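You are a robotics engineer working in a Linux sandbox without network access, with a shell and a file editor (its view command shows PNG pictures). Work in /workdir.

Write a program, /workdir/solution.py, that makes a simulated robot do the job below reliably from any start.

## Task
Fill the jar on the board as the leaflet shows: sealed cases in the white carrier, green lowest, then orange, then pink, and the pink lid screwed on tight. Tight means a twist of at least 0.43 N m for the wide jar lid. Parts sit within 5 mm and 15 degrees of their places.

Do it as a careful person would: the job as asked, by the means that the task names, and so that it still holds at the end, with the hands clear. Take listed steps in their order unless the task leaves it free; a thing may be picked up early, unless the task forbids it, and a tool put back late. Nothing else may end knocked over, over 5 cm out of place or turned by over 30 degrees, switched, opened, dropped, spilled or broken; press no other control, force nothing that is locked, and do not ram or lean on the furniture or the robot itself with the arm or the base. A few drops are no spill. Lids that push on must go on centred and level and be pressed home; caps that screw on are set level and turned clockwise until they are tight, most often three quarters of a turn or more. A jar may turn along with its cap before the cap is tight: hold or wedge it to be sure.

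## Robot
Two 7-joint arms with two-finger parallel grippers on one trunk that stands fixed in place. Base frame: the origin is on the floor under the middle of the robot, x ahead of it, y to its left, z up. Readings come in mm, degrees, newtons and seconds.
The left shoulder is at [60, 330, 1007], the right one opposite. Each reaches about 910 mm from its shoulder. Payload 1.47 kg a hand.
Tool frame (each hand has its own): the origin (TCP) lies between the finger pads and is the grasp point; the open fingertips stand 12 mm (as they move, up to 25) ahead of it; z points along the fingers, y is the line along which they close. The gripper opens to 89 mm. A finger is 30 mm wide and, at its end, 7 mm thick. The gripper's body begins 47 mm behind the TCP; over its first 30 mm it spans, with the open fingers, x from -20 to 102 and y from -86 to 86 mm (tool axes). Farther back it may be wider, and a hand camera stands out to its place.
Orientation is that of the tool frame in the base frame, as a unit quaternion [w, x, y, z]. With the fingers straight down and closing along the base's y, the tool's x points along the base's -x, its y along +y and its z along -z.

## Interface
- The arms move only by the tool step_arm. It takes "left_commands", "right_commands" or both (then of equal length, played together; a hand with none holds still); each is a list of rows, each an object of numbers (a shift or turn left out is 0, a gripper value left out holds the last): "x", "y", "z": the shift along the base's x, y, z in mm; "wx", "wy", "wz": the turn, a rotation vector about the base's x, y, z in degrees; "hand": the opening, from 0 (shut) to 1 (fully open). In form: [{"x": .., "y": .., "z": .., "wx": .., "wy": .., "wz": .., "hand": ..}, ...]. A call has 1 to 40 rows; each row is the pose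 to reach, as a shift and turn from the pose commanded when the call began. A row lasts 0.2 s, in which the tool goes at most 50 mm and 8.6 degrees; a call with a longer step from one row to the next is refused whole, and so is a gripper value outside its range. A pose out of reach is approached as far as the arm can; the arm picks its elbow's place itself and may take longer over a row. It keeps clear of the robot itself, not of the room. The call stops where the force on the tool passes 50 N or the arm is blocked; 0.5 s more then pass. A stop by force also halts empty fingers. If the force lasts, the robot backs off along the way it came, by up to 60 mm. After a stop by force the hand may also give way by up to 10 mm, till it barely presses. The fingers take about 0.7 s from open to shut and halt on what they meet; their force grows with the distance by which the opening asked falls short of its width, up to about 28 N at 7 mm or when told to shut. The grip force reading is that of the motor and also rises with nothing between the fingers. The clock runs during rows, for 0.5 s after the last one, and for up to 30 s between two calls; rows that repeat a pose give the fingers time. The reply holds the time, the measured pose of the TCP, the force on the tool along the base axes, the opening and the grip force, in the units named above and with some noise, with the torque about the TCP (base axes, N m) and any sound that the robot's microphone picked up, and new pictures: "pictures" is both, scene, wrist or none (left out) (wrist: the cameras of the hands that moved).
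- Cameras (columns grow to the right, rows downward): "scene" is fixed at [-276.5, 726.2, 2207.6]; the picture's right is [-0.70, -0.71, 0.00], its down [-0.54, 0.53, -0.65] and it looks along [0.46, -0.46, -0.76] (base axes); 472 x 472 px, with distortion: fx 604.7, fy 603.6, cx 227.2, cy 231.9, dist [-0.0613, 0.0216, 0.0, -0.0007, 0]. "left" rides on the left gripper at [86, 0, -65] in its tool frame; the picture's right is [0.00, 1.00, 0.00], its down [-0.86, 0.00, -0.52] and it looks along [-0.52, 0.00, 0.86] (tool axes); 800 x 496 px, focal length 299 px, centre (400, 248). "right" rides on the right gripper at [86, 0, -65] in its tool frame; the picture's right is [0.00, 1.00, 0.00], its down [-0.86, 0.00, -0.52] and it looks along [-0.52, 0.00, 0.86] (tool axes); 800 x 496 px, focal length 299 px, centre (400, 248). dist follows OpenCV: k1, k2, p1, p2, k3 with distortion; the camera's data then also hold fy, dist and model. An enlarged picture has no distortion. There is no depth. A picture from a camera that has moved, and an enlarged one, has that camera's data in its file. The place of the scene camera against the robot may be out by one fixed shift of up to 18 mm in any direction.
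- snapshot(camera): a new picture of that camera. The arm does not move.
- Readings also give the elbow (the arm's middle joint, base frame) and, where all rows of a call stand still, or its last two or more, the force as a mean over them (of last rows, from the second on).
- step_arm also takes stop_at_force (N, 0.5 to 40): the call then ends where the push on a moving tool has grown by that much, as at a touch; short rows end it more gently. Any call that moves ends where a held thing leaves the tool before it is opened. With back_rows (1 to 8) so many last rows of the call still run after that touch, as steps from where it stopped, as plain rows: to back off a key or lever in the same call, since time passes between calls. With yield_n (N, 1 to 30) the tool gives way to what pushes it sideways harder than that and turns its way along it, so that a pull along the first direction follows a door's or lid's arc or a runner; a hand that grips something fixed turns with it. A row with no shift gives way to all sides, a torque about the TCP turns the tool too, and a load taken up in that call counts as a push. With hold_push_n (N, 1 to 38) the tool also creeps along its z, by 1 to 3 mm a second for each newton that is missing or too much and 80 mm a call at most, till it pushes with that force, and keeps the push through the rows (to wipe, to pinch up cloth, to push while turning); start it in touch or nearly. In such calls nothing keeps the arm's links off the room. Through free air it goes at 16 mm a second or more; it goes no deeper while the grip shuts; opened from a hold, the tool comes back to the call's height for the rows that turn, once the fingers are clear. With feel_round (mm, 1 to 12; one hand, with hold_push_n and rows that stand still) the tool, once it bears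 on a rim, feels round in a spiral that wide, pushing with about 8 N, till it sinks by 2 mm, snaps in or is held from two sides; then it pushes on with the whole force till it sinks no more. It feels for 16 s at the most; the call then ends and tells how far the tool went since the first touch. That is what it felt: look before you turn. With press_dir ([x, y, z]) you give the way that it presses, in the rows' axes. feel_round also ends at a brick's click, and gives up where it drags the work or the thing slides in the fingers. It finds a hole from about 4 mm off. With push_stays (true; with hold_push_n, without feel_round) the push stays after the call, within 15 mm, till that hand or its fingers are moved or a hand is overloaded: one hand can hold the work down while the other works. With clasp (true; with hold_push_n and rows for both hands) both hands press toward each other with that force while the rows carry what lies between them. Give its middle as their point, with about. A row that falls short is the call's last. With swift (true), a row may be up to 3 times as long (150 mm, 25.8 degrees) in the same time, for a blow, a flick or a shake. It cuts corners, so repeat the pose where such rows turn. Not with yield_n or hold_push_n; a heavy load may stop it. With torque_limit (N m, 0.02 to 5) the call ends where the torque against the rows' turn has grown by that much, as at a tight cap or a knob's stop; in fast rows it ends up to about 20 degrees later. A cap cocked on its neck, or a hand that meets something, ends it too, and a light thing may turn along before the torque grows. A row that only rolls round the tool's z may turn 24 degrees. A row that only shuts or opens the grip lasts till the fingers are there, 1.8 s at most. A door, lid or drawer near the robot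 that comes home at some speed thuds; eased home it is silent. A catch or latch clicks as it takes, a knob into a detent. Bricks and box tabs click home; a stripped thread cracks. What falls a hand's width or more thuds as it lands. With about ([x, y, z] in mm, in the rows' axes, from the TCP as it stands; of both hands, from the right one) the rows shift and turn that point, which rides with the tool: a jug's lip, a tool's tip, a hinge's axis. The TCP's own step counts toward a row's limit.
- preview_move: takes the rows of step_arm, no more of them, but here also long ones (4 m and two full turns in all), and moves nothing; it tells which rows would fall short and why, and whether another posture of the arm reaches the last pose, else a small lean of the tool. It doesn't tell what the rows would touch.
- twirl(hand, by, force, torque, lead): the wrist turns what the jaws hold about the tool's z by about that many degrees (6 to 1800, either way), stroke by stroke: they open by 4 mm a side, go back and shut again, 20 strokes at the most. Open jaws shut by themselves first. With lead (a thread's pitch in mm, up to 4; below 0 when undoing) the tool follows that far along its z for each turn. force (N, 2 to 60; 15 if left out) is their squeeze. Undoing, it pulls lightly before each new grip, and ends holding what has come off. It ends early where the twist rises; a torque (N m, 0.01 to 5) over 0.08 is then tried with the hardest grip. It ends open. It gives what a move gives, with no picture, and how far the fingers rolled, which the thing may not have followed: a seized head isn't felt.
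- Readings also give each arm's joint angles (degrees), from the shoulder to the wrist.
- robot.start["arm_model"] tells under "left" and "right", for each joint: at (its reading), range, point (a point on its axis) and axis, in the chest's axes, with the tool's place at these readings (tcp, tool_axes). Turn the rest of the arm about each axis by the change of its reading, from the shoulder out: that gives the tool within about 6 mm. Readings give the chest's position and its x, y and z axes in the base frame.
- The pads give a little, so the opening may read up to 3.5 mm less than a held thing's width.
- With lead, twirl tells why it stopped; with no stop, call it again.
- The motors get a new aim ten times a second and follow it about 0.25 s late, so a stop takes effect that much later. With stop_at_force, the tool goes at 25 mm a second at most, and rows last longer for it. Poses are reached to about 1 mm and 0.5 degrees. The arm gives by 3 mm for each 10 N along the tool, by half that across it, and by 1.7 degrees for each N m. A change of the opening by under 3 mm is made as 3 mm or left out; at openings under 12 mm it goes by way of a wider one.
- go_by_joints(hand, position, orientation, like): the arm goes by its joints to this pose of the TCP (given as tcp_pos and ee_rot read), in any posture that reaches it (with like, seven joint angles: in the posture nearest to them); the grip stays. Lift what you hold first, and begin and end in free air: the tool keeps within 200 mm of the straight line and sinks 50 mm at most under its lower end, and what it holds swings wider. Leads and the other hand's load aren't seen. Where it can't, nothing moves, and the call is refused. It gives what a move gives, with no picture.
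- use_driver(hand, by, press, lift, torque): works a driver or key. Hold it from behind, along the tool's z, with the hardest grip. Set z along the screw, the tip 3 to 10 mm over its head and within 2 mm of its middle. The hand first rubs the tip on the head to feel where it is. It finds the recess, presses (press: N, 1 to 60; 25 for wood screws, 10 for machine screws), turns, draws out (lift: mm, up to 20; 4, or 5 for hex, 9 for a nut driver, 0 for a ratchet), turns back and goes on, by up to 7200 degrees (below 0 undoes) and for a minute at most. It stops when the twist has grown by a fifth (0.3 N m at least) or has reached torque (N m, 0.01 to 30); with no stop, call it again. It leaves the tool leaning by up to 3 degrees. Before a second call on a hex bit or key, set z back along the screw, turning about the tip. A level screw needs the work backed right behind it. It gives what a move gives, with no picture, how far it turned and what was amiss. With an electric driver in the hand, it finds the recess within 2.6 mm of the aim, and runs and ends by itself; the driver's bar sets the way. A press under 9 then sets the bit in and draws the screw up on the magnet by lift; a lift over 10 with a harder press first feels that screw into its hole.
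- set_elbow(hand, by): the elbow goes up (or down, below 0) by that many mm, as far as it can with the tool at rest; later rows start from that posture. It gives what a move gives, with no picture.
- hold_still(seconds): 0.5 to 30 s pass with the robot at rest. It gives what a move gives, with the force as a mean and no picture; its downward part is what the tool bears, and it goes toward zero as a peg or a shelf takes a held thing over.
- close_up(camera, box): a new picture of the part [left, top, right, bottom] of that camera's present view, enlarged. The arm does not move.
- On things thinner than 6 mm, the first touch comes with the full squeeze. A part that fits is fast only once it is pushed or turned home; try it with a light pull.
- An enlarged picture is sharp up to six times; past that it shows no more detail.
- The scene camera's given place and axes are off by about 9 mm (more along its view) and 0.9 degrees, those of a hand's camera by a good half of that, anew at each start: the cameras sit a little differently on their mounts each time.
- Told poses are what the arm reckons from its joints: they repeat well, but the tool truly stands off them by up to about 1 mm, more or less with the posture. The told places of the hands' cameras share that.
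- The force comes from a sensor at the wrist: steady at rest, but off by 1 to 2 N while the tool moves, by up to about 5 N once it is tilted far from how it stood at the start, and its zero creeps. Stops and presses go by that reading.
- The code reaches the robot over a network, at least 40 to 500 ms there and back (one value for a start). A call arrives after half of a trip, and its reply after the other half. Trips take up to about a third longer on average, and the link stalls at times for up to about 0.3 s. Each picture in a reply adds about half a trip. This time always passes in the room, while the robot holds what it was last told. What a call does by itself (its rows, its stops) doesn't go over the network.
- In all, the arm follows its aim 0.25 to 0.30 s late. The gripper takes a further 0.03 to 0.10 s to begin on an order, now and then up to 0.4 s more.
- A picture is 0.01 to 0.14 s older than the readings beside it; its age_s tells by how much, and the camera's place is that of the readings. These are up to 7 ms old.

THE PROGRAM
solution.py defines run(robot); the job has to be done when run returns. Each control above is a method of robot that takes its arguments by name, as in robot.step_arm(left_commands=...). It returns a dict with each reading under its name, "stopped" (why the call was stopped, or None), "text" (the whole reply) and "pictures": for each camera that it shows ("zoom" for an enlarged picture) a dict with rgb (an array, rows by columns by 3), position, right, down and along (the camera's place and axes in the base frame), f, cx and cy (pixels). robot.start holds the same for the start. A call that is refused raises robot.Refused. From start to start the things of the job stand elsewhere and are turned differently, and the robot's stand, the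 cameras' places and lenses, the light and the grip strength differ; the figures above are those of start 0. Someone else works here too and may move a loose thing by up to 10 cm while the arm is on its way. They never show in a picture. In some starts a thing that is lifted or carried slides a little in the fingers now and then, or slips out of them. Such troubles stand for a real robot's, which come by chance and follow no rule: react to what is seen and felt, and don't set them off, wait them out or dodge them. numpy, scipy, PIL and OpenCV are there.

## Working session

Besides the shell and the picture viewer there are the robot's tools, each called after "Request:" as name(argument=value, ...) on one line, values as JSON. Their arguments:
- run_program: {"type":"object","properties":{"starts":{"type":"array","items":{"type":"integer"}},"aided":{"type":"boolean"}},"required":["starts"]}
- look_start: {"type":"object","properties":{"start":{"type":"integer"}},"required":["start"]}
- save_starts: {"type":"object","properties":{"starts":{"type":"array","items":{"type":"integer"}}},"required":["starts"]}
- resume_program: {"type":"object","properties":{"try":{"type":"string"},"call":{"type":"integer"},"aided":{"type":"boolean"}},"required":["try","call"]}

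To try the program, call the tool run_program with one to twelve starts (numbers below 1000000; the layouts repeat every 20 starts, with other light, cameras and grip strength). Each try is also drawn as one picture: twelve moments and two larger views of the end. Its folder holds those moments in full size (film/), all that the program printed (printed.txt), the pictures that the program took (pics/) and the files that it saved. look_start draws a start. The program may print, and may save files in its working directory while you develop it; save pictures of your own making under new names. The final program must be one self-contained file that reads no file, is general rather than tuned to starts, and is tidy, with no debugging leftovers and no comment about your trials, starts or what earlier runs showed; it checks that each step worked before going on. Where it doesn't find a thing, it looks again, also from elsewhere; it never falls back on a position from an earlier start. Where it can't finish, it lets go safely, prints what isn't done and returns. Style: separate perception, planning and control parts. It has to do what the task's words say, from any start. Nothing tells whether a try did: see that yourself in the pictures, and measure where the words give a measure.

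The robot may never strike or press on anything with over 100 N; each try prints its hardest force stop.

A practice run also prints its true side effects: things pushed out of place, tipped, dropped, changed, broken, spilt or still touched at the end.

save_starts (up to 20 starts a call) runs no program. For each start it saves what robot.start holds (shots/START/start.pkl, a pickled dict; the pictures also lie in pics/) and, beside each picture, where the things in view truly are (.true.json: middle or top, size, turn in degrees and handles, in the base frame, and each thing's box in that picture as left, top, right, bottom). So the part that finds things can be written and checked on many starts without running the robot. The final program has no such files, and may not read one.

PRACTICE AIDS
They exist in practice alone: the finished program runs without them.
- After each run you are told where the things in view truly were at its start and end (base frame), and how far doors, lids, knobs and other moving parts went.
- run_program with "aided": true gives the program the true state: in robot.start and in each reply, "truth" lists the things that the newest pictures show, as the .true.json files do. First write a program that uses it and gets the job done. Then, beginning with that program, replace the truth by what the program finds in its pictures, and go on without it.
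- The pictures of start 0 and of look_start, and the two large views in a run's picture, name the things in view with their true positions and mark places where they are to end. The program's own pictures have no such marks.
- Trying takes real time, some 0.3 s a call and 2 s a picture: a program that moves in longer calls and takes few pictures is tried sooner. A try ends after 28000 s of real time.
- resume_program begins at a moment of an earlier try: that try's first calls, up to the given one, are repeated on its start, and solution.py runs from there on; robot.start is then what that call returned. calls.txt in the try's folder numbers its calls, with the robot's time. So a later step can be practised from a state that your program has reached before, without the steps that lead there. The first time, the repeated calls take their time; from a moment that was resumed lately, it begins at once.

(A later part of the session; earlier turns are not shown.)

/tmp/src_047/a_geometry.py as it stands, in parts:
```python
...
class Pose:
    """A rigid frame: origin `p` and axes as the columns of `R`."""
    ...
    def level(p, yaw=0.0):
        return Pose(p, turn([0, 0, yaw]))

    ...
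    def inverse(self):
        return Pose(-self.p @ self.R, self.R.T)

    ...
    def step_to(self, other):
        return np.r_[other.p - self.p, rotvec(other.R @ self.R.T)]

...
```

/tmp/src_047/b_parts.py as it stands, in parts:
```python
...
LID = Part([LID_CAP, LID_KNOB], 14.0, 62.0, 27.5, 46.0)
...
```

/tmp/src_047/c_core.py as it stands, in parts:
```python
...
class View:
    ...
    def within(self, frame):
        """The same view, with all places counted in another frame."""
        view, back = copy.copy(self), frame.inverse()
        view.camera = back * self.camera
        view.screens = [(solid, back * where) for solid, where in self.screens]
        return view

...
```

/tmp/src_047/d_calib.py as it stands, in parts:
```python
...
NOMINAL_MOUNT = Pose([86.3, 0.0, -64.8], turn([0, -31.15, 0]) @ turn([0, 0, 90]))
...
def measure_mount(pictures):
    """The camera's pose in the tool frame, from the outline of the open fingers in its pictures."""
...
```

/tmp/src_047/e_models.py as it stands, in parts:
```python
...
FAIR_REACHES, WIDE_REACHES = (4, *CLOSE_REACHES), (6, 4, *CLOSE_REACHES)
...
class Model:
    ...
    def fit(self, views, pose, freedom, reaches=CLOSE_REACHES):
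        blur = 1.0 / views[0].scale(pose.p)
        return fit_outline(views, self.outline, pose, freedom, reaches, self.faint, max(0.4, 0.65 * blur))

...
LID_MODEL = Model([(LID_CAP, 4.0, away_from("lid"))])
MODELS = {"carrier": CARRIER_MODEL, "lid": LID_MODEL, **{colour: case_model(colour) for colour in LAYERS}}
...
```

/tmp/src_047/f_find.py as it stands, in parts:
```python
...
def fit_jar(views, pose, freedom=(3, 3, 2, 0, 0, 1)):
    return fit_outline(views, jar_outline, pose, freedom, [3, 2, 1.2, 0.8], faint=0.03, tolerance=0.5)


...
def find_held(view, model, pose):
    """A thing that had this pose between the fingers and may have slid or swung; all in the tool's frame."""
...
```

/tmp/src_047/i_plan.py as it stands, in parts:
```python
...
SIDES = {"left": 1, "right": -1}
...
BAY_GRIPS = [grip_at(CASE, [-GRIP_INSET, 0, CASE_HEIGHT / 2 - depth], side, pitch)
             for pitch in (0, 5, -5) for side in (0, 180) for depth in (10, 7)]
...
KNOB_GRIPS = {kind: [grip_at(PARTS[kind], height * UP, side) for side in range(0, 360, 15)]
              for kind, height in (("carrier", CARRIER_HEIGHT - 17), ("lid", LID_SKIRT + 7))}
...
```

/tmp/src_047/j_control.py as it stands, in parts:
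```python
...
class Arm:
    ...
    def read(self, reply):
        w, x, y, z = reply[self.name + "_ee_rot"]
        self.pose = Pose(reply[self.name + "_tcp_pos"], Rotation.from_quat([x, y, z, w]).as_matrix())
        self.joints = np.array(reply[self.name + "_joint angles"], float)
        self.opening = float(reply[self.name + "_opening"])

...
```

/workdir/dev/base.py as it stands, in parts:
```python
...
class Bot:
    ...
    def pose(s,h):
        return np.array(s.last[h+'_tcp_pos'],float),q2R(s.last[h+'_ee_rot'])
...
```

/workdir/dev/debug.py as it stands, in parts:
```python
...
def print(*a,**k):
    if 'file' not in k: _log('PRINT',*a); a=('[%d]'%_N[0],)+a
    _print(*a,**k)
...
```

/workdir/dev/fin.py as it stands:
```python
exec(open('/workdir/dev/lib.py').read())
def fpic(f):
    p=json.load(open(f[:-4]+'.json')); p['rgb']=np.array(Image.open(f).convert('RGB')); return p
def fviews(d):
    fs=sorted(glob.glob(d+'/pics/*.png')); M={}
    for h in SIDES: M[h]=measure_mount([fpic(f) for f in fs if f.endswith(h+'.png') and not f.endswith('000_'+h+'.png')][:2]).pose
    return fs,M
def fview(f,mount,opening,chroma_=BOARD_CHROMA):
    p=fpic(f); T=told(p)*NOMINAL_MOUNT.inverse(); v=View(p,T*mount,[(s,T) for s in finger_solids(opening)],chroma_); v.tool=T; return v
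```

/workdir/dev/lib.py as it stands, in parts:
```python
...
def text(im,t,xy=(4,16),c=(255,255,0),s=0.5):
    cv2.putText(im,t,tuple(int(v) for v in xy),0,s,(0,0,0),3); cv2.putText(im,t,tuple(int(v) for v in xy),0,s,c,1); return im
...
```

```bash
cd /workdir && cat src/j_control.py
```

```text
# =====================================================================================
# Control
# =====================================================================================


class Trouble(Exception):
    """A step did not go as planned; the message says how."""


class Refused(Trouble):
    """The robot would not make a move, and stayed where it was."""


class Arm:
    """One arm with its gripper, its camera and what it holds."""

    ROW_KEYS = ("x", "y", "z", "wx", "wy", "wz")

    def __init__(self, robot, name):
        self.robot, self.name = robot, name
        lens = robot.start["pictures"][name]
        self.lens = lens["f"], np.array([lens["cx"], lens["cy"]]), np.array(lens["rgb"].shape[1::-1])
        self.mount, self.finger_pictures = NOMINAL_MOUNT, []
        self.board_chroma = BOARD_CHROMA
        self.held = self.grip = None  # the thing in the fingers, and the tool's pose in its frame
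        self.read(robot.start)
        self.aim = self.pose  # the pose last commanded, from which rows count

    def read(self, reply):
        w, x, y, z = reply[self.name + "_ee_rot"]
        self.pose = Pose(reply[self.name + "_tcp_pos"], Rotation.from_quat([x, y, z, w]).as_matrix())
        self.joints = np.array(reply[self.name + "_joint angles"], float)
        self.opening = float(reply[self.name + "_opening"])

    def call(self, control, **arguments):
        try:
            return getattr(self.robot, control)(**arguments)
        except self.robot.Refused as refusal:
            raise Refused(f"the {self.name} arm refused a move: {refusal}") from None

    def command(self, control, goal, **arguments):
        """Make one call that should end at the goal; returns its reply."""
        reply = self.call(control, **arguments)
        self.read(reply)
        self.aim = goal if goal and not reply["stopped"] and self.pose.near(goal, 3, 2) else self.pose
        if self.held:
            self.held.pose = self.pose * self.grip.inverse()
            if self.opening < self.held.part.width - 6:
                lost = self.release(self.held.part.width + 4.5)  # lest the fingers keep hold of something else
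                raise Trouble(f"the {lost.name} slipped out of the fingers")
        return reply

    def arrive(self, goal):
        if not self.pose.near(goal, 5, 3):
            raise Trouble(f"the {self.name} arm was stopped short of its goal")

    def swing(self, goal, joints):
        """Go by the joints through free air."""
        x, y, z, w = Rotation.from_matrix(goal.R).as_quat().tolist()
        self.command("go_by_joints", goal, hand=self.name, position=goal.p.tolist(), orientation=[w, x, y, z],
                     like=joints.tolist())
        self.arrive(goal)

    def rows(self, poses, stride=28.0):
        rows, here = [], self.aim
        for pose in poses:
            step = here.step_to(pose)
            count = int(max(np.linalg.norm(step[:3]) / stride, np.linalg.norm(step[3:]) / 6.0)) + 1
            rows += [dict(zip(self.ROW_KEYS, self.aim.step_to(at).tolist())) for at in here.way_to(pose, count)]
            here = pose
        return {self.name + "_commands": rows}

    def can_glide(self, *poses):
        """Whether the robot reckons that it gets straight from pose to pose, without meeting itself."""
        text = self.call("preview_move", **self.rows(poses))["text"]
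        return np.all(np.array(re.findall(r"short by ([\d.]+) mm and ([\d.]+)", text), float) < 2)

    def glide(self, *poses):
        """Go straight from pose to pose."""
        goal = poses[-1]
        reply = self.command("step_arm", goal, **self.rows(poses))
        if not reply["stopped"] and self.aim is not goal and self.pose.near(goal, 20, 8):
            self.command("step_arm", goal, **self.rows([goal]))
        self.arrive(goal)

    def feel(self, goal, force):
        """Go slowly toward a goal till something pushes back; returns how far short of it that was."""
        self.command("step_arm", goal, stop_at_force=force, **self.rows([goal], 5.0))
        return float(np.linalg.norm(self.pose.p - goal.p))

    def rub(self, goal, force):
        """Keep pressing along the fingers while going to a goal."""
        rows = self.rows([self.aim] * 5 + self.aim.way_to(goal, 8) + [goal], 5.0)
        self.command("step_arm", None, hold_push_n=force, **rows)

    def settle(self):
        """Press along the fingers and feel round till what they hold sinks."""
        self.command("step_arm", None, hold_push_n=8, feel_round=8, **{self.name + "_commands": [{}] * 40})

    def screw(self, angle, torque, lead):
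        """Turn what is between the fingers clockwise; returns the twist at which it stopped, or zero."""
        reply = self.command("twirl", None, hand=self.name, by=angle, force=20, torque=torque,
                             lead=float(np.copysign(lead, angle)))
        why = reply["stopped"] or ""
        reached = re.search(r"([\d.]+) N m", why)
        return torque if "torque asked" in why else float(reached[1]) if reached else 0.0

    def weigh(self):
        """The downward force on the tool at rest."""
        return -self.command("hold_still", self.aim, seconds=1.0)[self.name + "_ft_force"][2]

    def set_opening(self, opening):
        if abs(opening - self.opening) > 2:
            self.command("step_arm", self.aim, **{self.name + "_commands": [{"hand": opening / FULL_OPENING}]})

    def seize(self, thing, grip):
        self.set_opening(max(thing.part.width - 11, 0))
        if abs(self.opening - thing.part.width) > 3:
            self.set_opening(thing.part.opening)
            raise Trouble(f"the fingers did not close on the {thing.name}")
        self.held, self.grip = thing, grip

    def release(self, opening):
        thing, self.held = self.held, None
        self.set_opening(opening)
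        return thing

    def view(self, picture):
        told = Pose(picture["position"], Rotation.from_matrix(np.c_[picture["right"], picture["down"],
                                                                     picture["along"]]).as_matrix())
        self.pose = told * NOMINAL_MOUNT.inverse()
        screens = [(solid, self.pose) for solid in finger_solids(self.opening)]
        return View(picture, self.pose * self.mount, screens, self.board_chroma)

    def look(self):
        """The camera's whole view. With the fingers wide open, it also tells where the camera sits."""
        picture = self.robot.snapshot(camera=self.name)["pictures"][self.name]
        if self.opening > FULL_OPENING - 1.5 and len(self.finger_pictures) < 3:
            fit = measure_mount(self.finger_pictures + [picture])
            if fit.support > 0.6:
                self.mount = fit.pose
                self.finger_pictures.append(picture)
        return self.view(picture)

    def look_at(self, point, radius):
        """An enlarged view of a ball about a point."""
        focal, centre, size = self.lens
        q = (self.pose * self.mount).local(point)
        half = size / size[1] * np.clip(radius * focal * np.linalg.norm(q) / q[2] ** 2, size[1] / 12, size[1] / 2)
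        middle = np.clip(centre + focal * q[:2] / q[2], half, size - half)
        reply = self.robot.close_up(camera=self.name, box=np.r_[middle - half, middle + half].tolist())
        return self.view(reply["pictures"]["zoom"])
```

```bash
cd /workdir && ./build.sh >/dev/null && head -20 dev/lib.py && python3 - <<'E'
from PIL import Image, ImageDraw
def sheet(fs,out,w=533,h=330,n=3):
    im=Image.new('RGB',(w*n,h*((len(fs)+n-1)//n)))
    for i,f in enumerate(fs):
        a=Image.open(f).convert('RGB').resize((w,h)); ImageDraw.Draw(a).text((4,4),f[-22:],fill='yellow'); im.paste(a,(i%n*w,i//n*h))
    im.save(out)
d='runs/047_start737/pics/'
sheet([d+x+'.png' for x in '003_left 008_left 013_right 014_zoom 032_zoom 074_zoom 105_zoom 207_zoom 214_zoom 240_zoom 265_zoom 291_zoom'.split()],'/tmp/a.png')
d='runs/047_start738/pics/'
import glob
fs=sorted(glob.glob(d+'3[23456]*.png')); print(fs)
fs2=sorted(glob.glob('runs/047_start734/pics/*.png'))[-40:]; print([f[-13:] for f in fs2])
sheet(fs[:6]+fs2[-6:],'/tmp/b.png')
E
grep -n "def find_held" -A22 src/f_find.py; grep -n "def measure_mount" -B12 -A30 src/d_calib.py
```

```text
import sys,glob,pickle,os,time,json
for _f in sorted(glob.glob('/workdir/src/*.py')):
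    exec(compile(open(_f).read(),_f,'exec'),globals())
from PIL import Image
np.set_printoptions(suppress=True,precision=2,linewidth=170)
def load(f): return pickle.load(open(f,'rb'))
def told(p): return Pose(p['position'],Rotation.from_matrix(np.c_[p['right'],p['down'],p['along']]).as_matrix())
def show_img(view,s=1):
    im=view.rgb; im=np.clip(255*(im/np.percentile(im,98))**0.8,0,255).astype(np.uint8)
    return cv2.resize(im,None,fx=s,fy=s,interpolation=cv2.INTER_CUBIC) if s!=1 else im.copy()
def dots(im,px,c=(0,255,255),s=1,r=1):
    for u in px:
        if np.all(np.abs(u)<1e4): cv2.circle(im,(int(round(((u[0]+.5)*s-.5)*16)),int(round(((u[1]+.5)*s-.5)*16))),int(r*16),c,-1,cv2.LINE_AA,4)
    return im
def tile(ims,cols,out='/tmp/a.png'):
    h=max(i.shape[0] for i in ims);w=max(i.shape[1] for i in ims)
    W=np.zeros((h*((len(ims)+cols-1)//cols),w*cols,3),np.uint8)
    for k,i in enumerate(ims): W[h*(k//cols):h*(k//cols)+i.shape[0],w*(k%cols):w*(k%cols)+i.shape[1]]=i if i.ndim==3 else i[...,None]
    Image.fromarray(W).save(out)
def text(im,t,xy=(4,16),c=(255,255,0),s=0.5):
['runs/047_start738/pics/325_zoom.png', 'runs/047_start738/pics/329_left.png', 'runs/047_start738/pics/332_zoom.png', 'runs/047_start738/pics/335_zoom.png', 'runs/047_start738/pics/341_zoom.png']
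['/373_zoom.png', '/376_zoom.png', '/378_zoom.png', '/380_zoom.png', '/383_left.png', '387_right.png', '390_right.png', '/391_zoom.png', '/395_zoom.png', '/397_zoom.png', '/399_zoom.png', '/401_zoom.png', '/403_zoom.png', '/406_left.png', '411_right.png', '414_right.png', '/415_zoom.png', '/418_zoom.png', '/420_zoom.png', '/422_zoom.png', '/424_zoom.png', '/426_zoom.png', '/430_left.png', '434_right.png', '437_right.png', '/438_zoom.png', '/441_zoom.png', '/443_zoom.png', '/445_zoom.png', '/447_zoom.png', '/449_zoom.png', '/453_left.png', '457_right.png', '460_right.png', '/461_zoom.png', '/464_zoom.png', '/466_zoom.png', '/469_zoom.png', '/471_zoom.png', '/473_zoom.png']
232:def find_held(view, model, pose):
233-    """A thing that had this pose between the fingers and may have slid or swung; all in the tool's frame."""
234-    steps = [(0, 0, 0, 0, 0, 0), (0, 0, 7, 0, 0, 0), (0, 0, -5, 0, 0, 0), (0, 0, 3, 0, 12, 0), (0, 0, 3, 0, -12, 0)]
235-    steps += [(x, 0, z, 0, 0, 0) for x in (-7, 7) for z in (-4, 4)]
236-    freedom = (3, 0.03 * pose.p[2], 3, 3, 6, 3)
237-    fits = [model.fit([view], pose.stepped(np.array(step)), freedom, FAIR_REACHES) for step in steps]
238-    return max(fits, key=lambda fit: fit.support + 0.1 * (fit is fits[0]))
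239-
240-
241-def find_carrier_in_jar(view, model, last_yaw):
242-    """The carrier on the jar's floor; the view is one in the board's frame."""
243-    starts = [Pose.level(JAR_FLOOR * UP, last_yaw + yaw) for yaw in range(-60, 60, 10)]
244-    starts += [Pose.level(JAR_FLOOR * UP + 4 * heading(side), last_yaw) for side in range(0, 360, 45)]
245-    return max((model.fit([view], start, (4, 4, 0.7, 0, 0, 5), WIDE_REACHES) for start in starts),
246-               key=lambda fit: fit.support)
247-
248-
249-def find_lid_on_jar(view):
250-    """The lid on the jar's neck; the view is one in the board's frame."""
251-    return max((LID_MODEL.fit([view], Pose(LID_LOOSE * UP), (spread, spread, 5, spread + 1, spread + 1, 0), reaches)
252-                for spread, reaches in ((3, (5, 3, 2, 1.2, 0.8)), (10, (16, 10, 6, 4, 2, 1.2, 0.8)))),
253-               key=lambda fit: fit.support)
254-
5-NOMINAL_MOUNT = Pose([86.3, 0.0, -64.8], turn([0, -31.15, 0]) @ turn([0, 0, 90]))
6-
7-# Edges of a fully open finger as its camera sees them, in the tool frame: ends, points, way out.
8-FINGER_EDGES = (
9-    ((8.04, 44.7, 11.28), (-10.96, 44.7, 11.33), 12, (0, -1, 0.3)),
10-    ((-14.98, 44.53, 6.0), (-15.07, 44.52, -22.0), 16, (-0.3, -1, 0)),
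11-    ((15.18, 51.85, 9.0), (15.15, 51.88, 1.6), 8, (0.3, 1, 0)),
12-    ((7.65, 58.4, -1.0), (7.6, 58.49, -17.5), 12, (0.3, 1, 0)),
13-    ((14.48, 48.0, 11.08), (14.48, 50.8, 11.08), 4, (1, 0, 1)),
14-)
15-
16-
17:def measure_mount(pictures):
18-    """The camera's pose in the tool frame, from the outline of the open fingers in its pictures."""
19-    views = [View(picture, NOMINAL_MOUNT) for picture in pictures]
20-    outline = joined(line(np.multiply(a, mirror), np.multiply(b, mirror), count, np.multiply(out, mirror), BRIGHTER)
21-                     for mirror in ((1, 1, 1), (1, -1, 1)) for a, b, count, out in FINGER_EDGES)
22-    normals = project_outline(views[0], Pose(), outline)[1]
23-    shift = np.zeros(3)
24-    for across, along, step, gap in ((18, 40, 1.5, 4), (2, 3, 0.5, 2)):
25-        shifts = shift + grid(span(across, step), span(across, step), span(along, 1.5 * step)) @ NOMINAL_MOUNT.R.T
26-        pixels = views[0].project(outline.points + shifts[:, None])
27-        score = 0
28-        for view in views:
29-            grey = cv2.GaussianBlur(view.log.mean(2), (0, 0), 1.0)
30-            rise = sample(grey, pixels + gap * normals) - sample(grey, pixels - gap * normals)
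31-            score = score + np.clip(rise, -0.7, 0.7).mean(1)
32-        shift = shifts[np.argmax(score)]
33-    fit = fit_outline(views, lambda view, pose: outline, Pose(shift), [6, 6, 8, 1.2, 1.2, 1.2],
34-                      [1.5, 1.0, 0.7, 0.5], faint=0.15, tolerance=0.2)
35-    return Fit(fit.pose.inverse() * NOMINAL_MOUNT, fit.support)
```

View /tmp/a.png

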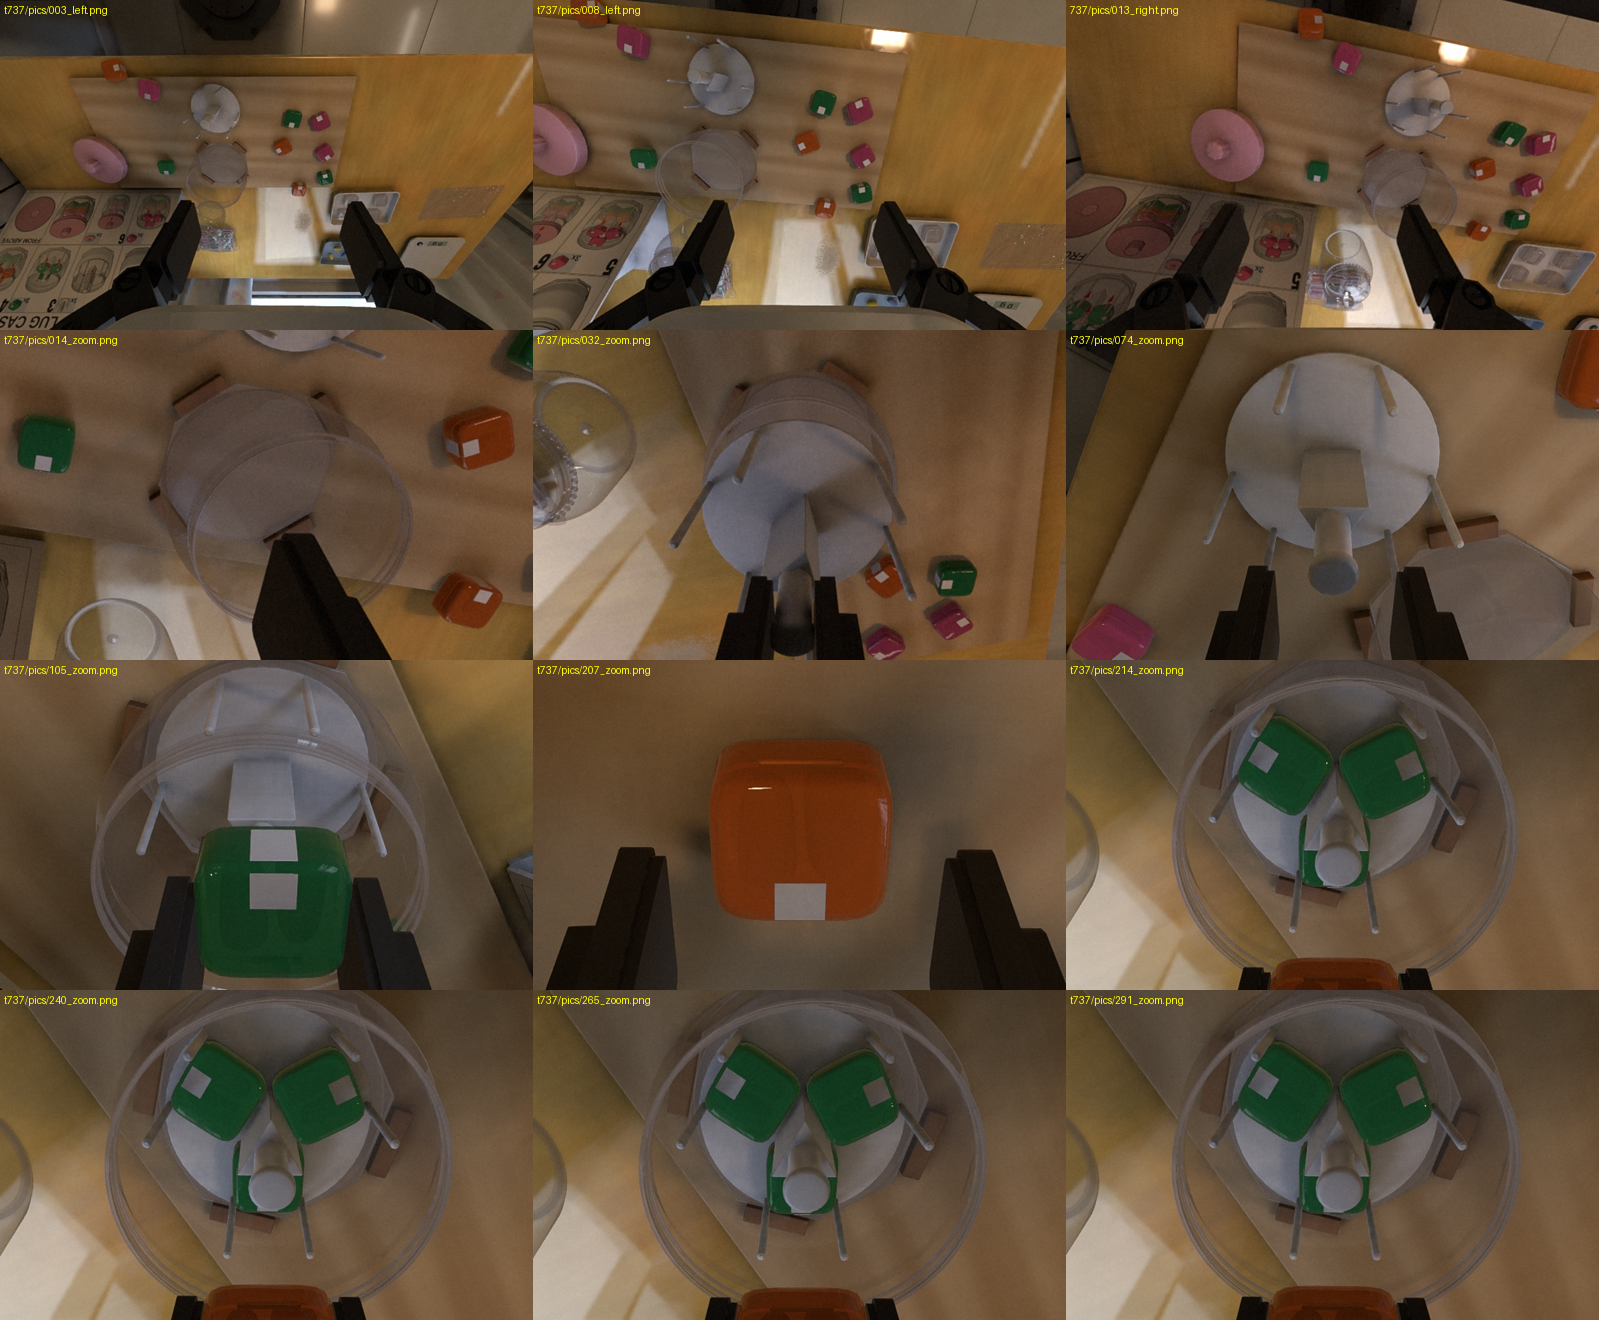

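View /tmp/b.png

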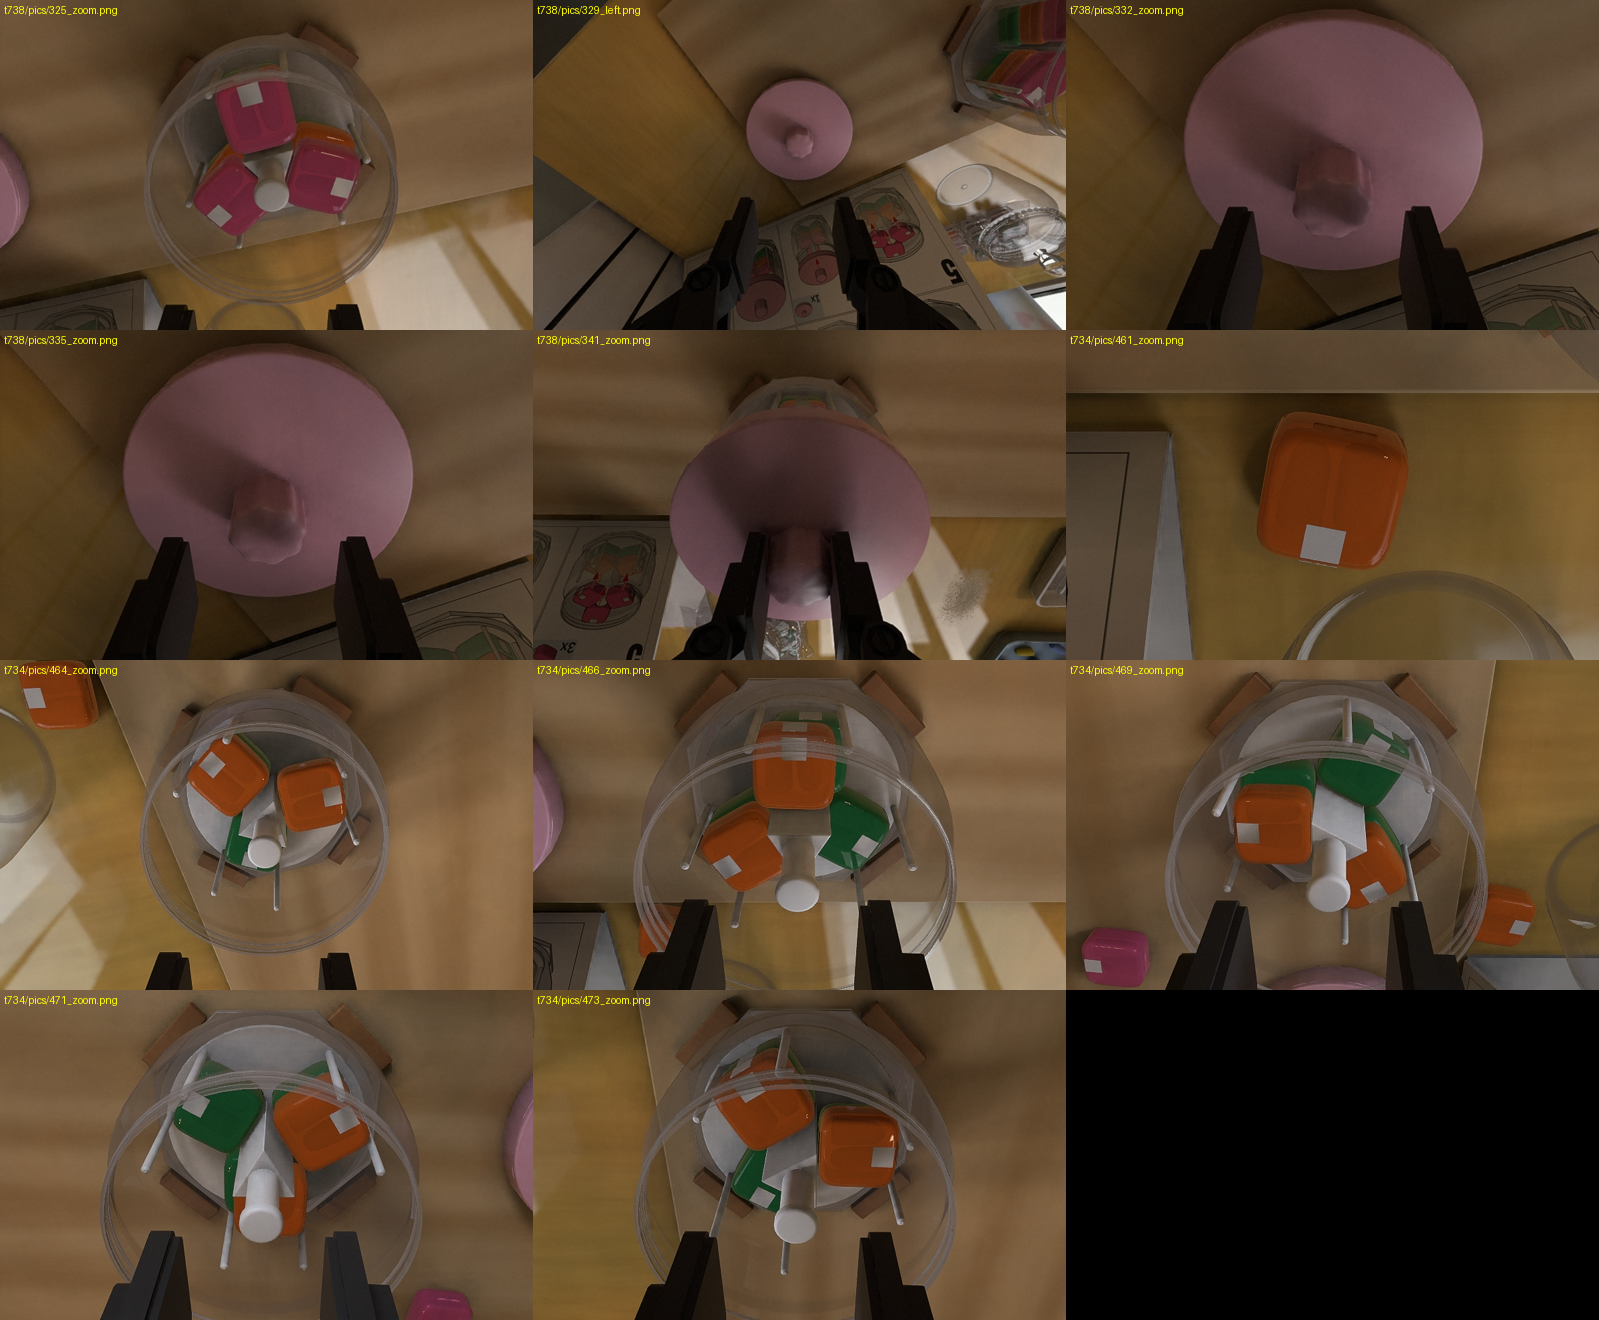

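```bash
cd /workdir && cat > /tmp/t1.py <<'E'
exec(open('/workdir/dev/fin.py').read())
ps=lambda p:'%s yaw %.1f tilt %.1f'%(p.p,p.yaw,p.tilt)
for s in (737,738):
    d='runs/047_start%d'%s
    fs=sorted(glob.glob(d+'/pics/*.png'))
    for h in SIDES:
        P=[f for f in fs if f.endswith(h+'.png') and not f.endswith('000_'+h+'.png')][:2]
        for n in (1,2):
            m=measure_mount([fpic(f) for f in P[:n]]); print(s,h,n,'%.2f'%m.support,NOMINAL_MOUNT.step_to(m.pose))
    fs,M=fviews(d)
    if s==738:
        for n in (332,335):
            v=fview(d+'/pics/%d_zoom.png'%n,M['left'],LID.opening)
            f=LID_MODEL.fit([v],Pose([456,-163,761]),(3,3,3,6,6,5),WIDE_REACHES); f=LID_MODEL.fit([v],f.pose,(3,3,3,6,6,5)); print(n,f.support,ps(f.pose),'tool',v.tool.p)
        v=fview(d+'/pics/341_zoom.png',M['left'],LID.width)
        print('tool',ps(v.tool))
        for g in KNOB_GRIPS['lid'][:1] if 'KNOB_GRIPS' in globals() else []:
            print('nominal',ps(g.inverse()))
            f=find_held(v.within(v.tool),LID_MODEL,g.inverse()); print('held',f.support,ps(f.pose),f.pose.R[:,2])
        f=fit_jar([v],Pose([487,60,761]),(3,3,1,0,0,1)); print('jar',f.support,ps(f.pose))
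        v=fview(d+'/pics/325_zoom.png',M['left'],38)
        f=fit_jar([v],Pose([487,60,761]),(3,3,1,0,0,1)); print('jar325',f.support,ps(f.pose))
    else:
        for n in (214,240,265):
            v=fview(d+'/pics/%d_zoom.png'%n,M['left'],35)
            for i,g in enumerate(BAY_GRIPS):
                f=find_held(v.within(v.tool),MODELS['orange'],g.inverse()); print(n,i,'%.2f'%f.support,g.inverse().step_to(f.pose))
        for n,h in ((57,'right'),(62,'right'),(105,'left'),(126,'left'),(131,'left'),(139,'left'),(154,'left'),(159,'left'),(214,'left')):
            v=fview(d+'/pics/%d_zoom.png'%n if n>99 else d+'/pics/0%d_zoom.png'%n,M[h],35)
            f=MODELS['carrier'].fit([v],Pose.level([490,61,765],179),(2.5,2.5,.7,0,0,4),FAIR_REACHES); print('carrier',n,'%.2f'%f.support,ps(f.pose))
E
grep -n "GRIP" src/*.py | head -20; grep -n "^LID\|^JAR" src/*.py; python3 /tmp/t1.py; grep -n "def over_mouth" -A14 src/i_plan.py; grep -n "def suits_bay" -A10 src/i_plan.py;  grep -n "def hover" -A16 src/i_plan.py; sed -n 75,175p runs/047_start737/calls.txt | tr '\n' ';' | sed 's/step_arm/sa/g;s/go_by_joints/go/g;s/preview_move/pv/g'
```

```text
src/i_plan.py:10:GRIP_INSET = 4.0      # the fingers hold a case this far behind its middle, to pass the carrier's pins
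src/i_plan.py:37:BAY_GRIPS = [grip_at(CASE, [-GRIP_INSET, 0, CASE_HEIGHT / 2 - depth], side, pitch)
src/i_plan.py:39:CASE_GRIPS = [grip_at(CASE, [0, 0, 0], side, pitch).backed(back)
src/i_plan.py:43:KNOB_GRIPS = {kind: [grip_at(PARTS[kind], height * UP, side) for side in range(0, 360, 15)]
src/i_plan.py:186:        return slant(grip) < 8 and abs(tip[0] + GRIP_INSET + 0.5) < 3 and tip[2] < CASE_HEIGHT / 2 - 3.5
src/i_plan.py:191:        for grips, margin in ((BAY_GRIPS[:4], 5.0), (BAY_GRIPS, 2.5)):
src/i_plan.py:222:        worst = {grip: max(slant(pose * grip), min(slant(Pose(R=R) * grip) for R in turns)) for grip in CASE_GRIPS}
src/i_plan.py:223:        grips = sorted((grip for grip in CASE_GRIPS if worst[grip] < 62), key=lambda grip: round(worst[grip] / 10))
src/i_plan.py:244:                   for arm, grip, bay in itertools.product(arms, BAY_GRIPS, bays)):
src/i_plan.py:255:            for grip in sorted(KNOB_GRIPS[thing.kind], key=lambda grip: -(thing.pose * grip).R[:, 0] @ homeward):
src/b_parts.py:5:JAR_HEIGHT, JAR_FLOOR, JAR_MOUTH, JAR_RADIUS = 98.0, 4.0, 54.0, 63.0
src/b_parts.py:6:JAR_BODY = spindle([(JAR_RADIUS, 0), (JAR_RADIUS, 80), (58, JAR_HEIGHT)], 24)
src/b_parts.py:7:JAR_FOOT = spindle([(60.6, 0), (60.6, JAR_FLOOR)], 8, phase=22.5)
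src/b_parts.py:30:LID_SKIRT, LID_HEIGHT = 18.0, 42.0
src/b_parts.py:31:LID_TIGHT, LID_PITCH = 0.43, 3.5  # N m, and mm a turn
src/b_parts.py:32:LID_LOOSE, LID_HOME = 88.8, 85.2  # height of its rim over the board when set on the jar, and when tight
src/b_parts.py:33:LID_CAP = spindle([(59.1, 0), (59.35, LID_SKIRT - 1.1), (58.2, LID_SKIRT)], 60)
src/b_parts.py:34:LID_KNOB = spindle([(13.5, LID_SKIRT), (14, LID_HEIGHT - 3), (11.5, LID_HEIGHT)], 24)
src/b_parts.py:73:LID = Part([LID_CAP, LID_KNOB], 14.0, 62.0, 27.5, 46.0)
src/e_models.py:81:LID_MODEL = Model([(LID_CAP, 4.0, away_from("lid"))])
src/e_models.py:86:JAR_MODEL = Model([(JAR_FOOT, 5.0, away_from("white"))] + [(chock, 3.0, BRIGHTER) for chock in CHOCKS])
src/f_find.py:125:LID_TURNS = leanings([0, 6, 12, 18])
737 left 1 0.94 [  4.77  -2.8  -11.76   0.26   0.13  -0.33]
737 left 2 0.94 [  4.85  -2.83 -11.7    0.25   0.08  -0.33]
737 right 1 0.94 [ 1.46  4.76 -4.67 -0.08 -0.05 -0.47]
737 right 2 0.93 [ 1.48  4.61 -4.67 -0.12 -0.06 -0.52]
214 0 0.66 [-5.93 -0.1  -3.7  -0.19  0.6  -0.22]
214 1 0.63 [-7.41 -0.03 -4.62 -0.21  0.83 -0.15]
214 2 0.77 [-0.25  0.03 -0.51 -0.05  0.62  0.07]
214 3 0.82 [ 0.87  0.15 -5.05 -0.11  0.7   0.14]
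214 4 0.61 [-6.59  0.12 -3.85 -0.25 -3.01  0.02]
214 5 0.57 [-7.91  0.06 -4.63 -0.17 -2.57 -0.04]
214 6 0.84 [ 2.18  0.1  -4.12 -0.07  0.46  0.09]
214 7 0.77 [ 0.71  0.07 -4.76 -0.04  0.25  0.07]
214 8 0.69 [-5.72  0.   -3.01 -0.14 -0.46 -0.06]
214 9 0.68 [-6.76  0.02 -4.63  0.02  1.16  0.01]
214 10 0.82 [ 0.    0.11 -0.41  0.09  0.68  0.13]
214 11 0.75 [-1.47  0.04 -1.54  0.04  1.66  0.04]
240 0 0.63 [-5.57  0.08 -3.45  0.24  0.19  0.24]
240 1 0.57 [-7.05  0.07 -4.36  0.23  0.52  0.2 ]
240 2 0.88 [ 4.34 -0.05 -5.95  0.01  0.97 -0.08]
240 3 0.68 [-1.3  -0.06 -1.2   0.    0.84 -0.09]
240 4 0.58 [-6.18  0.05 -3.59  0.03 -2.88 -0.07]
240 5 0.54 [-7.56 -0.06 -4.29  0.19 -2.28 -0.06]
240 6 0.87 [ 4.51  0.03 -6.41  0.02  1.41 -0.04]
240 7 0.64 [-1.18  0.09 -1.27  0.07  0.65 -0.03]
240 8 0.69 [-2.98  0.04 -5.98  0.25 -0.74  0.22]
240 9 0.65 [-6.44  0.17 -4.34  0.14  0.72  0.07]
240 10 0.87 [ 4.09  0.02 -5.3   0.07  0.13 -0.02]
240 11 0.84 [ 1.14  0.09 -4.59  0.14  0.21 -0.06]
265 0 0.61 [-5.89 -0.03 -3.69 -0.1   0.37 -0.22]
265 1 0.58 [-7.33  0.12 -4.65  0.14  0.74  0.17]
265 2 0.86 [ 4.09 -0.1  -6.27  0.02  1.28 -0.18]
265 3 0.67 [-1.64 -0.03 -1.44  0.06  1.   -0.13]
265 4 0.53 [-6.41  0.11 -3.9   0.18 -0.66  0.15]
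265 5 0.49 [-7.77  0.25 -4.68  0.33 -0.3   0.16]
265 6 0.78 [ 2.05  0.03 -3.86  0.06  0.11 -0.09]
265 7 0.73 [ 0.73  0.   -4.68  0.07  0.2  -0.1 ]
265 8 0.65 [-5.38  0.11 -3.29  0.12 -0.03 -0.06]
265 9 0.63 [-6.89  0.2  -4.42  0.19  0.75  0.06]
265 10 0.86 [ 3.89 -0.02 -5.64  0.12  0.52 -0.16]
265 11 0.80 [ 0.83  0.12 -4.84  0.18  0.39 -0.06]
carrier 57 0.17 [489.95  61.28 764.98] yaw 179.9 tilt 0.0
carrier 62 0.22 [490.31  61.86 764.95] yaw 178.6 tilt 0.0
carrier 105 0.34 [487.9   59.6  764.82] yaw 179.3 tilt 0.0
carrier 126 0.38 [490.24  60.89 764.73] yaw 178.3 tilt 0.0
carrier 131 0.00 [490.  61. 765.] yaw 179.0 tilt 0.0
carrier 139 0.43 [489.15  60.48 764.62] yaw 179.9 tilt 0.0
carrier 154 0.40 [490.3  60.9 765. ] yaw 178.7 tilt 0.0
carrier 159 0.47 [491.11  60.75 764.67] yaw -179.8 tilt 0.0
carrier 214 0.48 [490.4   61.83 764.59] yaw -179.8 tilt 0.0
738 left 1 0.93 [ 0.99  2.88  0.9  -0.03  0.16  0.26]
738 left 2 0.94 [ 0.98  2.94  0.88 -0.03  0.16  0.28]
738 right 1 0.93 [ 0.23 -3.33  7.32  0.06 -0.21  0.41]
738 right 2 0.94 [ 0.24 -3.15  7.35  0.11 -0.23  0.48]
332 0.6507076469622388 [ 455.79 -163.92  761.74] yaw 1.1 tilt 0.1 tool [ 457.45 -165.53  838.28]
335 0.6414380769268465 [ 456.12 -163.86  761.71] yaw 0.6 tilt 0.2 tool [ 456.34 -164.34  841.98]
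tool [482.81  58.05 923.92] yaw 167.8 tilt 179.9
nominal [ 0.    0.   49.84] yaw 0.0 tilt 180.0
held 0.5054856249240876 [ 0.3   0.19 49.79] yaw 17.0 tilt 179.6 [ 0.   -0.01 -1.  ]
jar 0.1730041309298563 [487.22  59.34 760.93] yaw -0.2 tilt 0.0
jar325 0.4445431371962592 [487.26  58.97 760.91] yaw -0.3 tilt 0.0
169:    def over_mouth(self, arm, part, grip, seat):
170-        """The tool when the part is just above the jar's rim, straight over its seat."""
171-        bottom = self.scene.board.p[2] + JAR_HEIGHT + 5
172-        above = seat.at_height(bottom - part.wires[:, 2].min())
173-        return self.chains[arm].leaned_in(above * grip, above.at_height(bottom).p, 6) or above * grip
174-
175-    def in_bay(self, grip, seat):
176-        """The tool when it lets a case go: at its seat, or as near as the jar's mouth allows."""
177-        tool = seat.shifted(0.7 * UP) * grip
178-        return tool.at_height(max(tool.p[2], self.scene.board.p[2] + RELEASE))
179-
180-    def can_fill(self, arm, grip, seat):
181-        return self.reaches(arm, self.in_bay(grip, seat), self.hover(arm, CASE, grip, seat, 10))
182-
183-    def suits_bay(self, grip):
183:    def suits_bay(self, grip):
184-        """Whether a case that is held like this can go in without the fingers meeting the carrier."""
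185-        tip = grip.backed(-fingertip(CASE_WIDTH)).p
186-        return slant(grip) < 8 and abs(tip[0] + GRIP_INSET + 0.5) < 3 and tip[2] < CASE_HEIGHT / 2 - 3.5
187-
188-    def packing(self, cases, poses, bays, arms, layer):
189-        """A move that takes one of the cases from its pose straight into one of the bays, or None."""
190-        fills = functools.lru_cache(None)(lambda arm, grip, bay: self.can_fill(arm, grip, self.scene.seat(layer, bay)))
191-        for grips, margin in ((BAY_GRIPS[:4], 5.0), (BAY_GRIPS, 2.5)):
192-            for arm, grip, (case, pose) in itertools.product(arms, grips, zip(cases, poses)):
193-                open_bays = [bay for bay in bays if fills(arm, grip, bay)]
131:    def hover(self, arm, part, grip, pose, most_lean=14):
132-        """The upright tool over a part's pose, high enough to carry the part over the jar, or None."""
133-        tips = (pose * grip).backed(-fingertip(part.width))
134-        return self.raised(arm, upright(tips), overhang(part, grip), most_lean)
135-
136-    def reaches(self, arm, tool, hover):
137-        """Whether the arm reaches both poses without unwinding its wrist between them."""
138-        if hover is None:
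139-            return False
140-        low, high = self.chains[arm].solve(tool), self.chains[arm].solve(hover)
141-        return low is not None and abs(low[6] - high[6]) < 90
142-
143-    @contextlib.contextmanager
144-    def trying(self, arm, tool):
145-        """If what is done within fails, this pose of the tool is shunned from then on."""
146-        try:
147-            yield
75 159.8 s snapshot;76 161.9 s close_up;77 162.9 s pv;78 164.4 s sa;79 164.6 s close_up;80 165.6 s sa;81 167.1 s sa;82 168.4 s sa;83 170.3 s sa;84 173.1 s go;85 173.2 s close_up;86 174.8 s sa;87 177.9 s sa;88 179.0 s sa;89 180.7 s sa;90 180.8 s close_up;91 187.7 s go;92 188.8 s sa;93 189.0 s snapshot;94 190.7 s close_up;95 191.6 s pv;96 193.3 s sa;97 193.4 s close_up;98 194.5 s sa;99 196.0 s sa;100 197.3 s sa;101 199.2 s sa;102 201.5 s go;103 201.7 s close_up;104 208.9 s go;105 209.0 s pv;106 210.7 s sa;107 210.8 s close_up;108 212.9 s sa;109 214.2 s sa;110 215.3 s sa;111 217.2 s sa;112 223.4 s go;113 224.9 s sa;114 225.0 s close_up;115 233.9 s go;116 235.0 s sa;117 235.2 s snapshot;118 236.9 s close_up;119 237.9 s pv;120 239.4 s sa;121 239.5 s close_up;122 240.5 s sa;123 242.0 s sa;124 243.1 s sa;125 245.0 s sa;126 250.8 s go;127 251.0 s close_up;128 252.6 s sa;129 255.5 s sa;130 256.6 s sa;131 258.1 s sa;132 258.2 s close_up;133 262.9 s go;134 264.0 s sa;135 264.1 s snapshot;136 266.0 s close_up;137 267.5 s pv;138 268.9 s sa;139 269.1 s close_up;140 270.1 s sa;141 271.6 s sa;142 272.7 s sa;143 274.6 s sa;144 276.5 s go;145 276.6 s pv;146 278.1 s sa;147 278.2 s close_up;148 280.3 s sa;149 281.6 s sa;150 282.7 s sa;151 284.6 s sa;152 287.4 s go;153 287.5 s snapshot;154 290.1 s close_up;155 291.1 s pv;156 292.6 s sa;157 292.7 s close_up;158 293.8 s sa;159 295.3 s sa;160 296.4 s sa;161 298.3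 s sa;162 304.9 s go;163 305.0 s close_up;164 306.5 s sa;165 309.6 s sa;166 311.5 s sa;167 313.2 s sa;168 313.3 s close_up;169 318.0 s go;170 319.9 s sa;171 320.0 s snapshot;172 322.2 s close_up;173 324.1 s sa;174 324.2 s pv;175 325.7 s sa;
```

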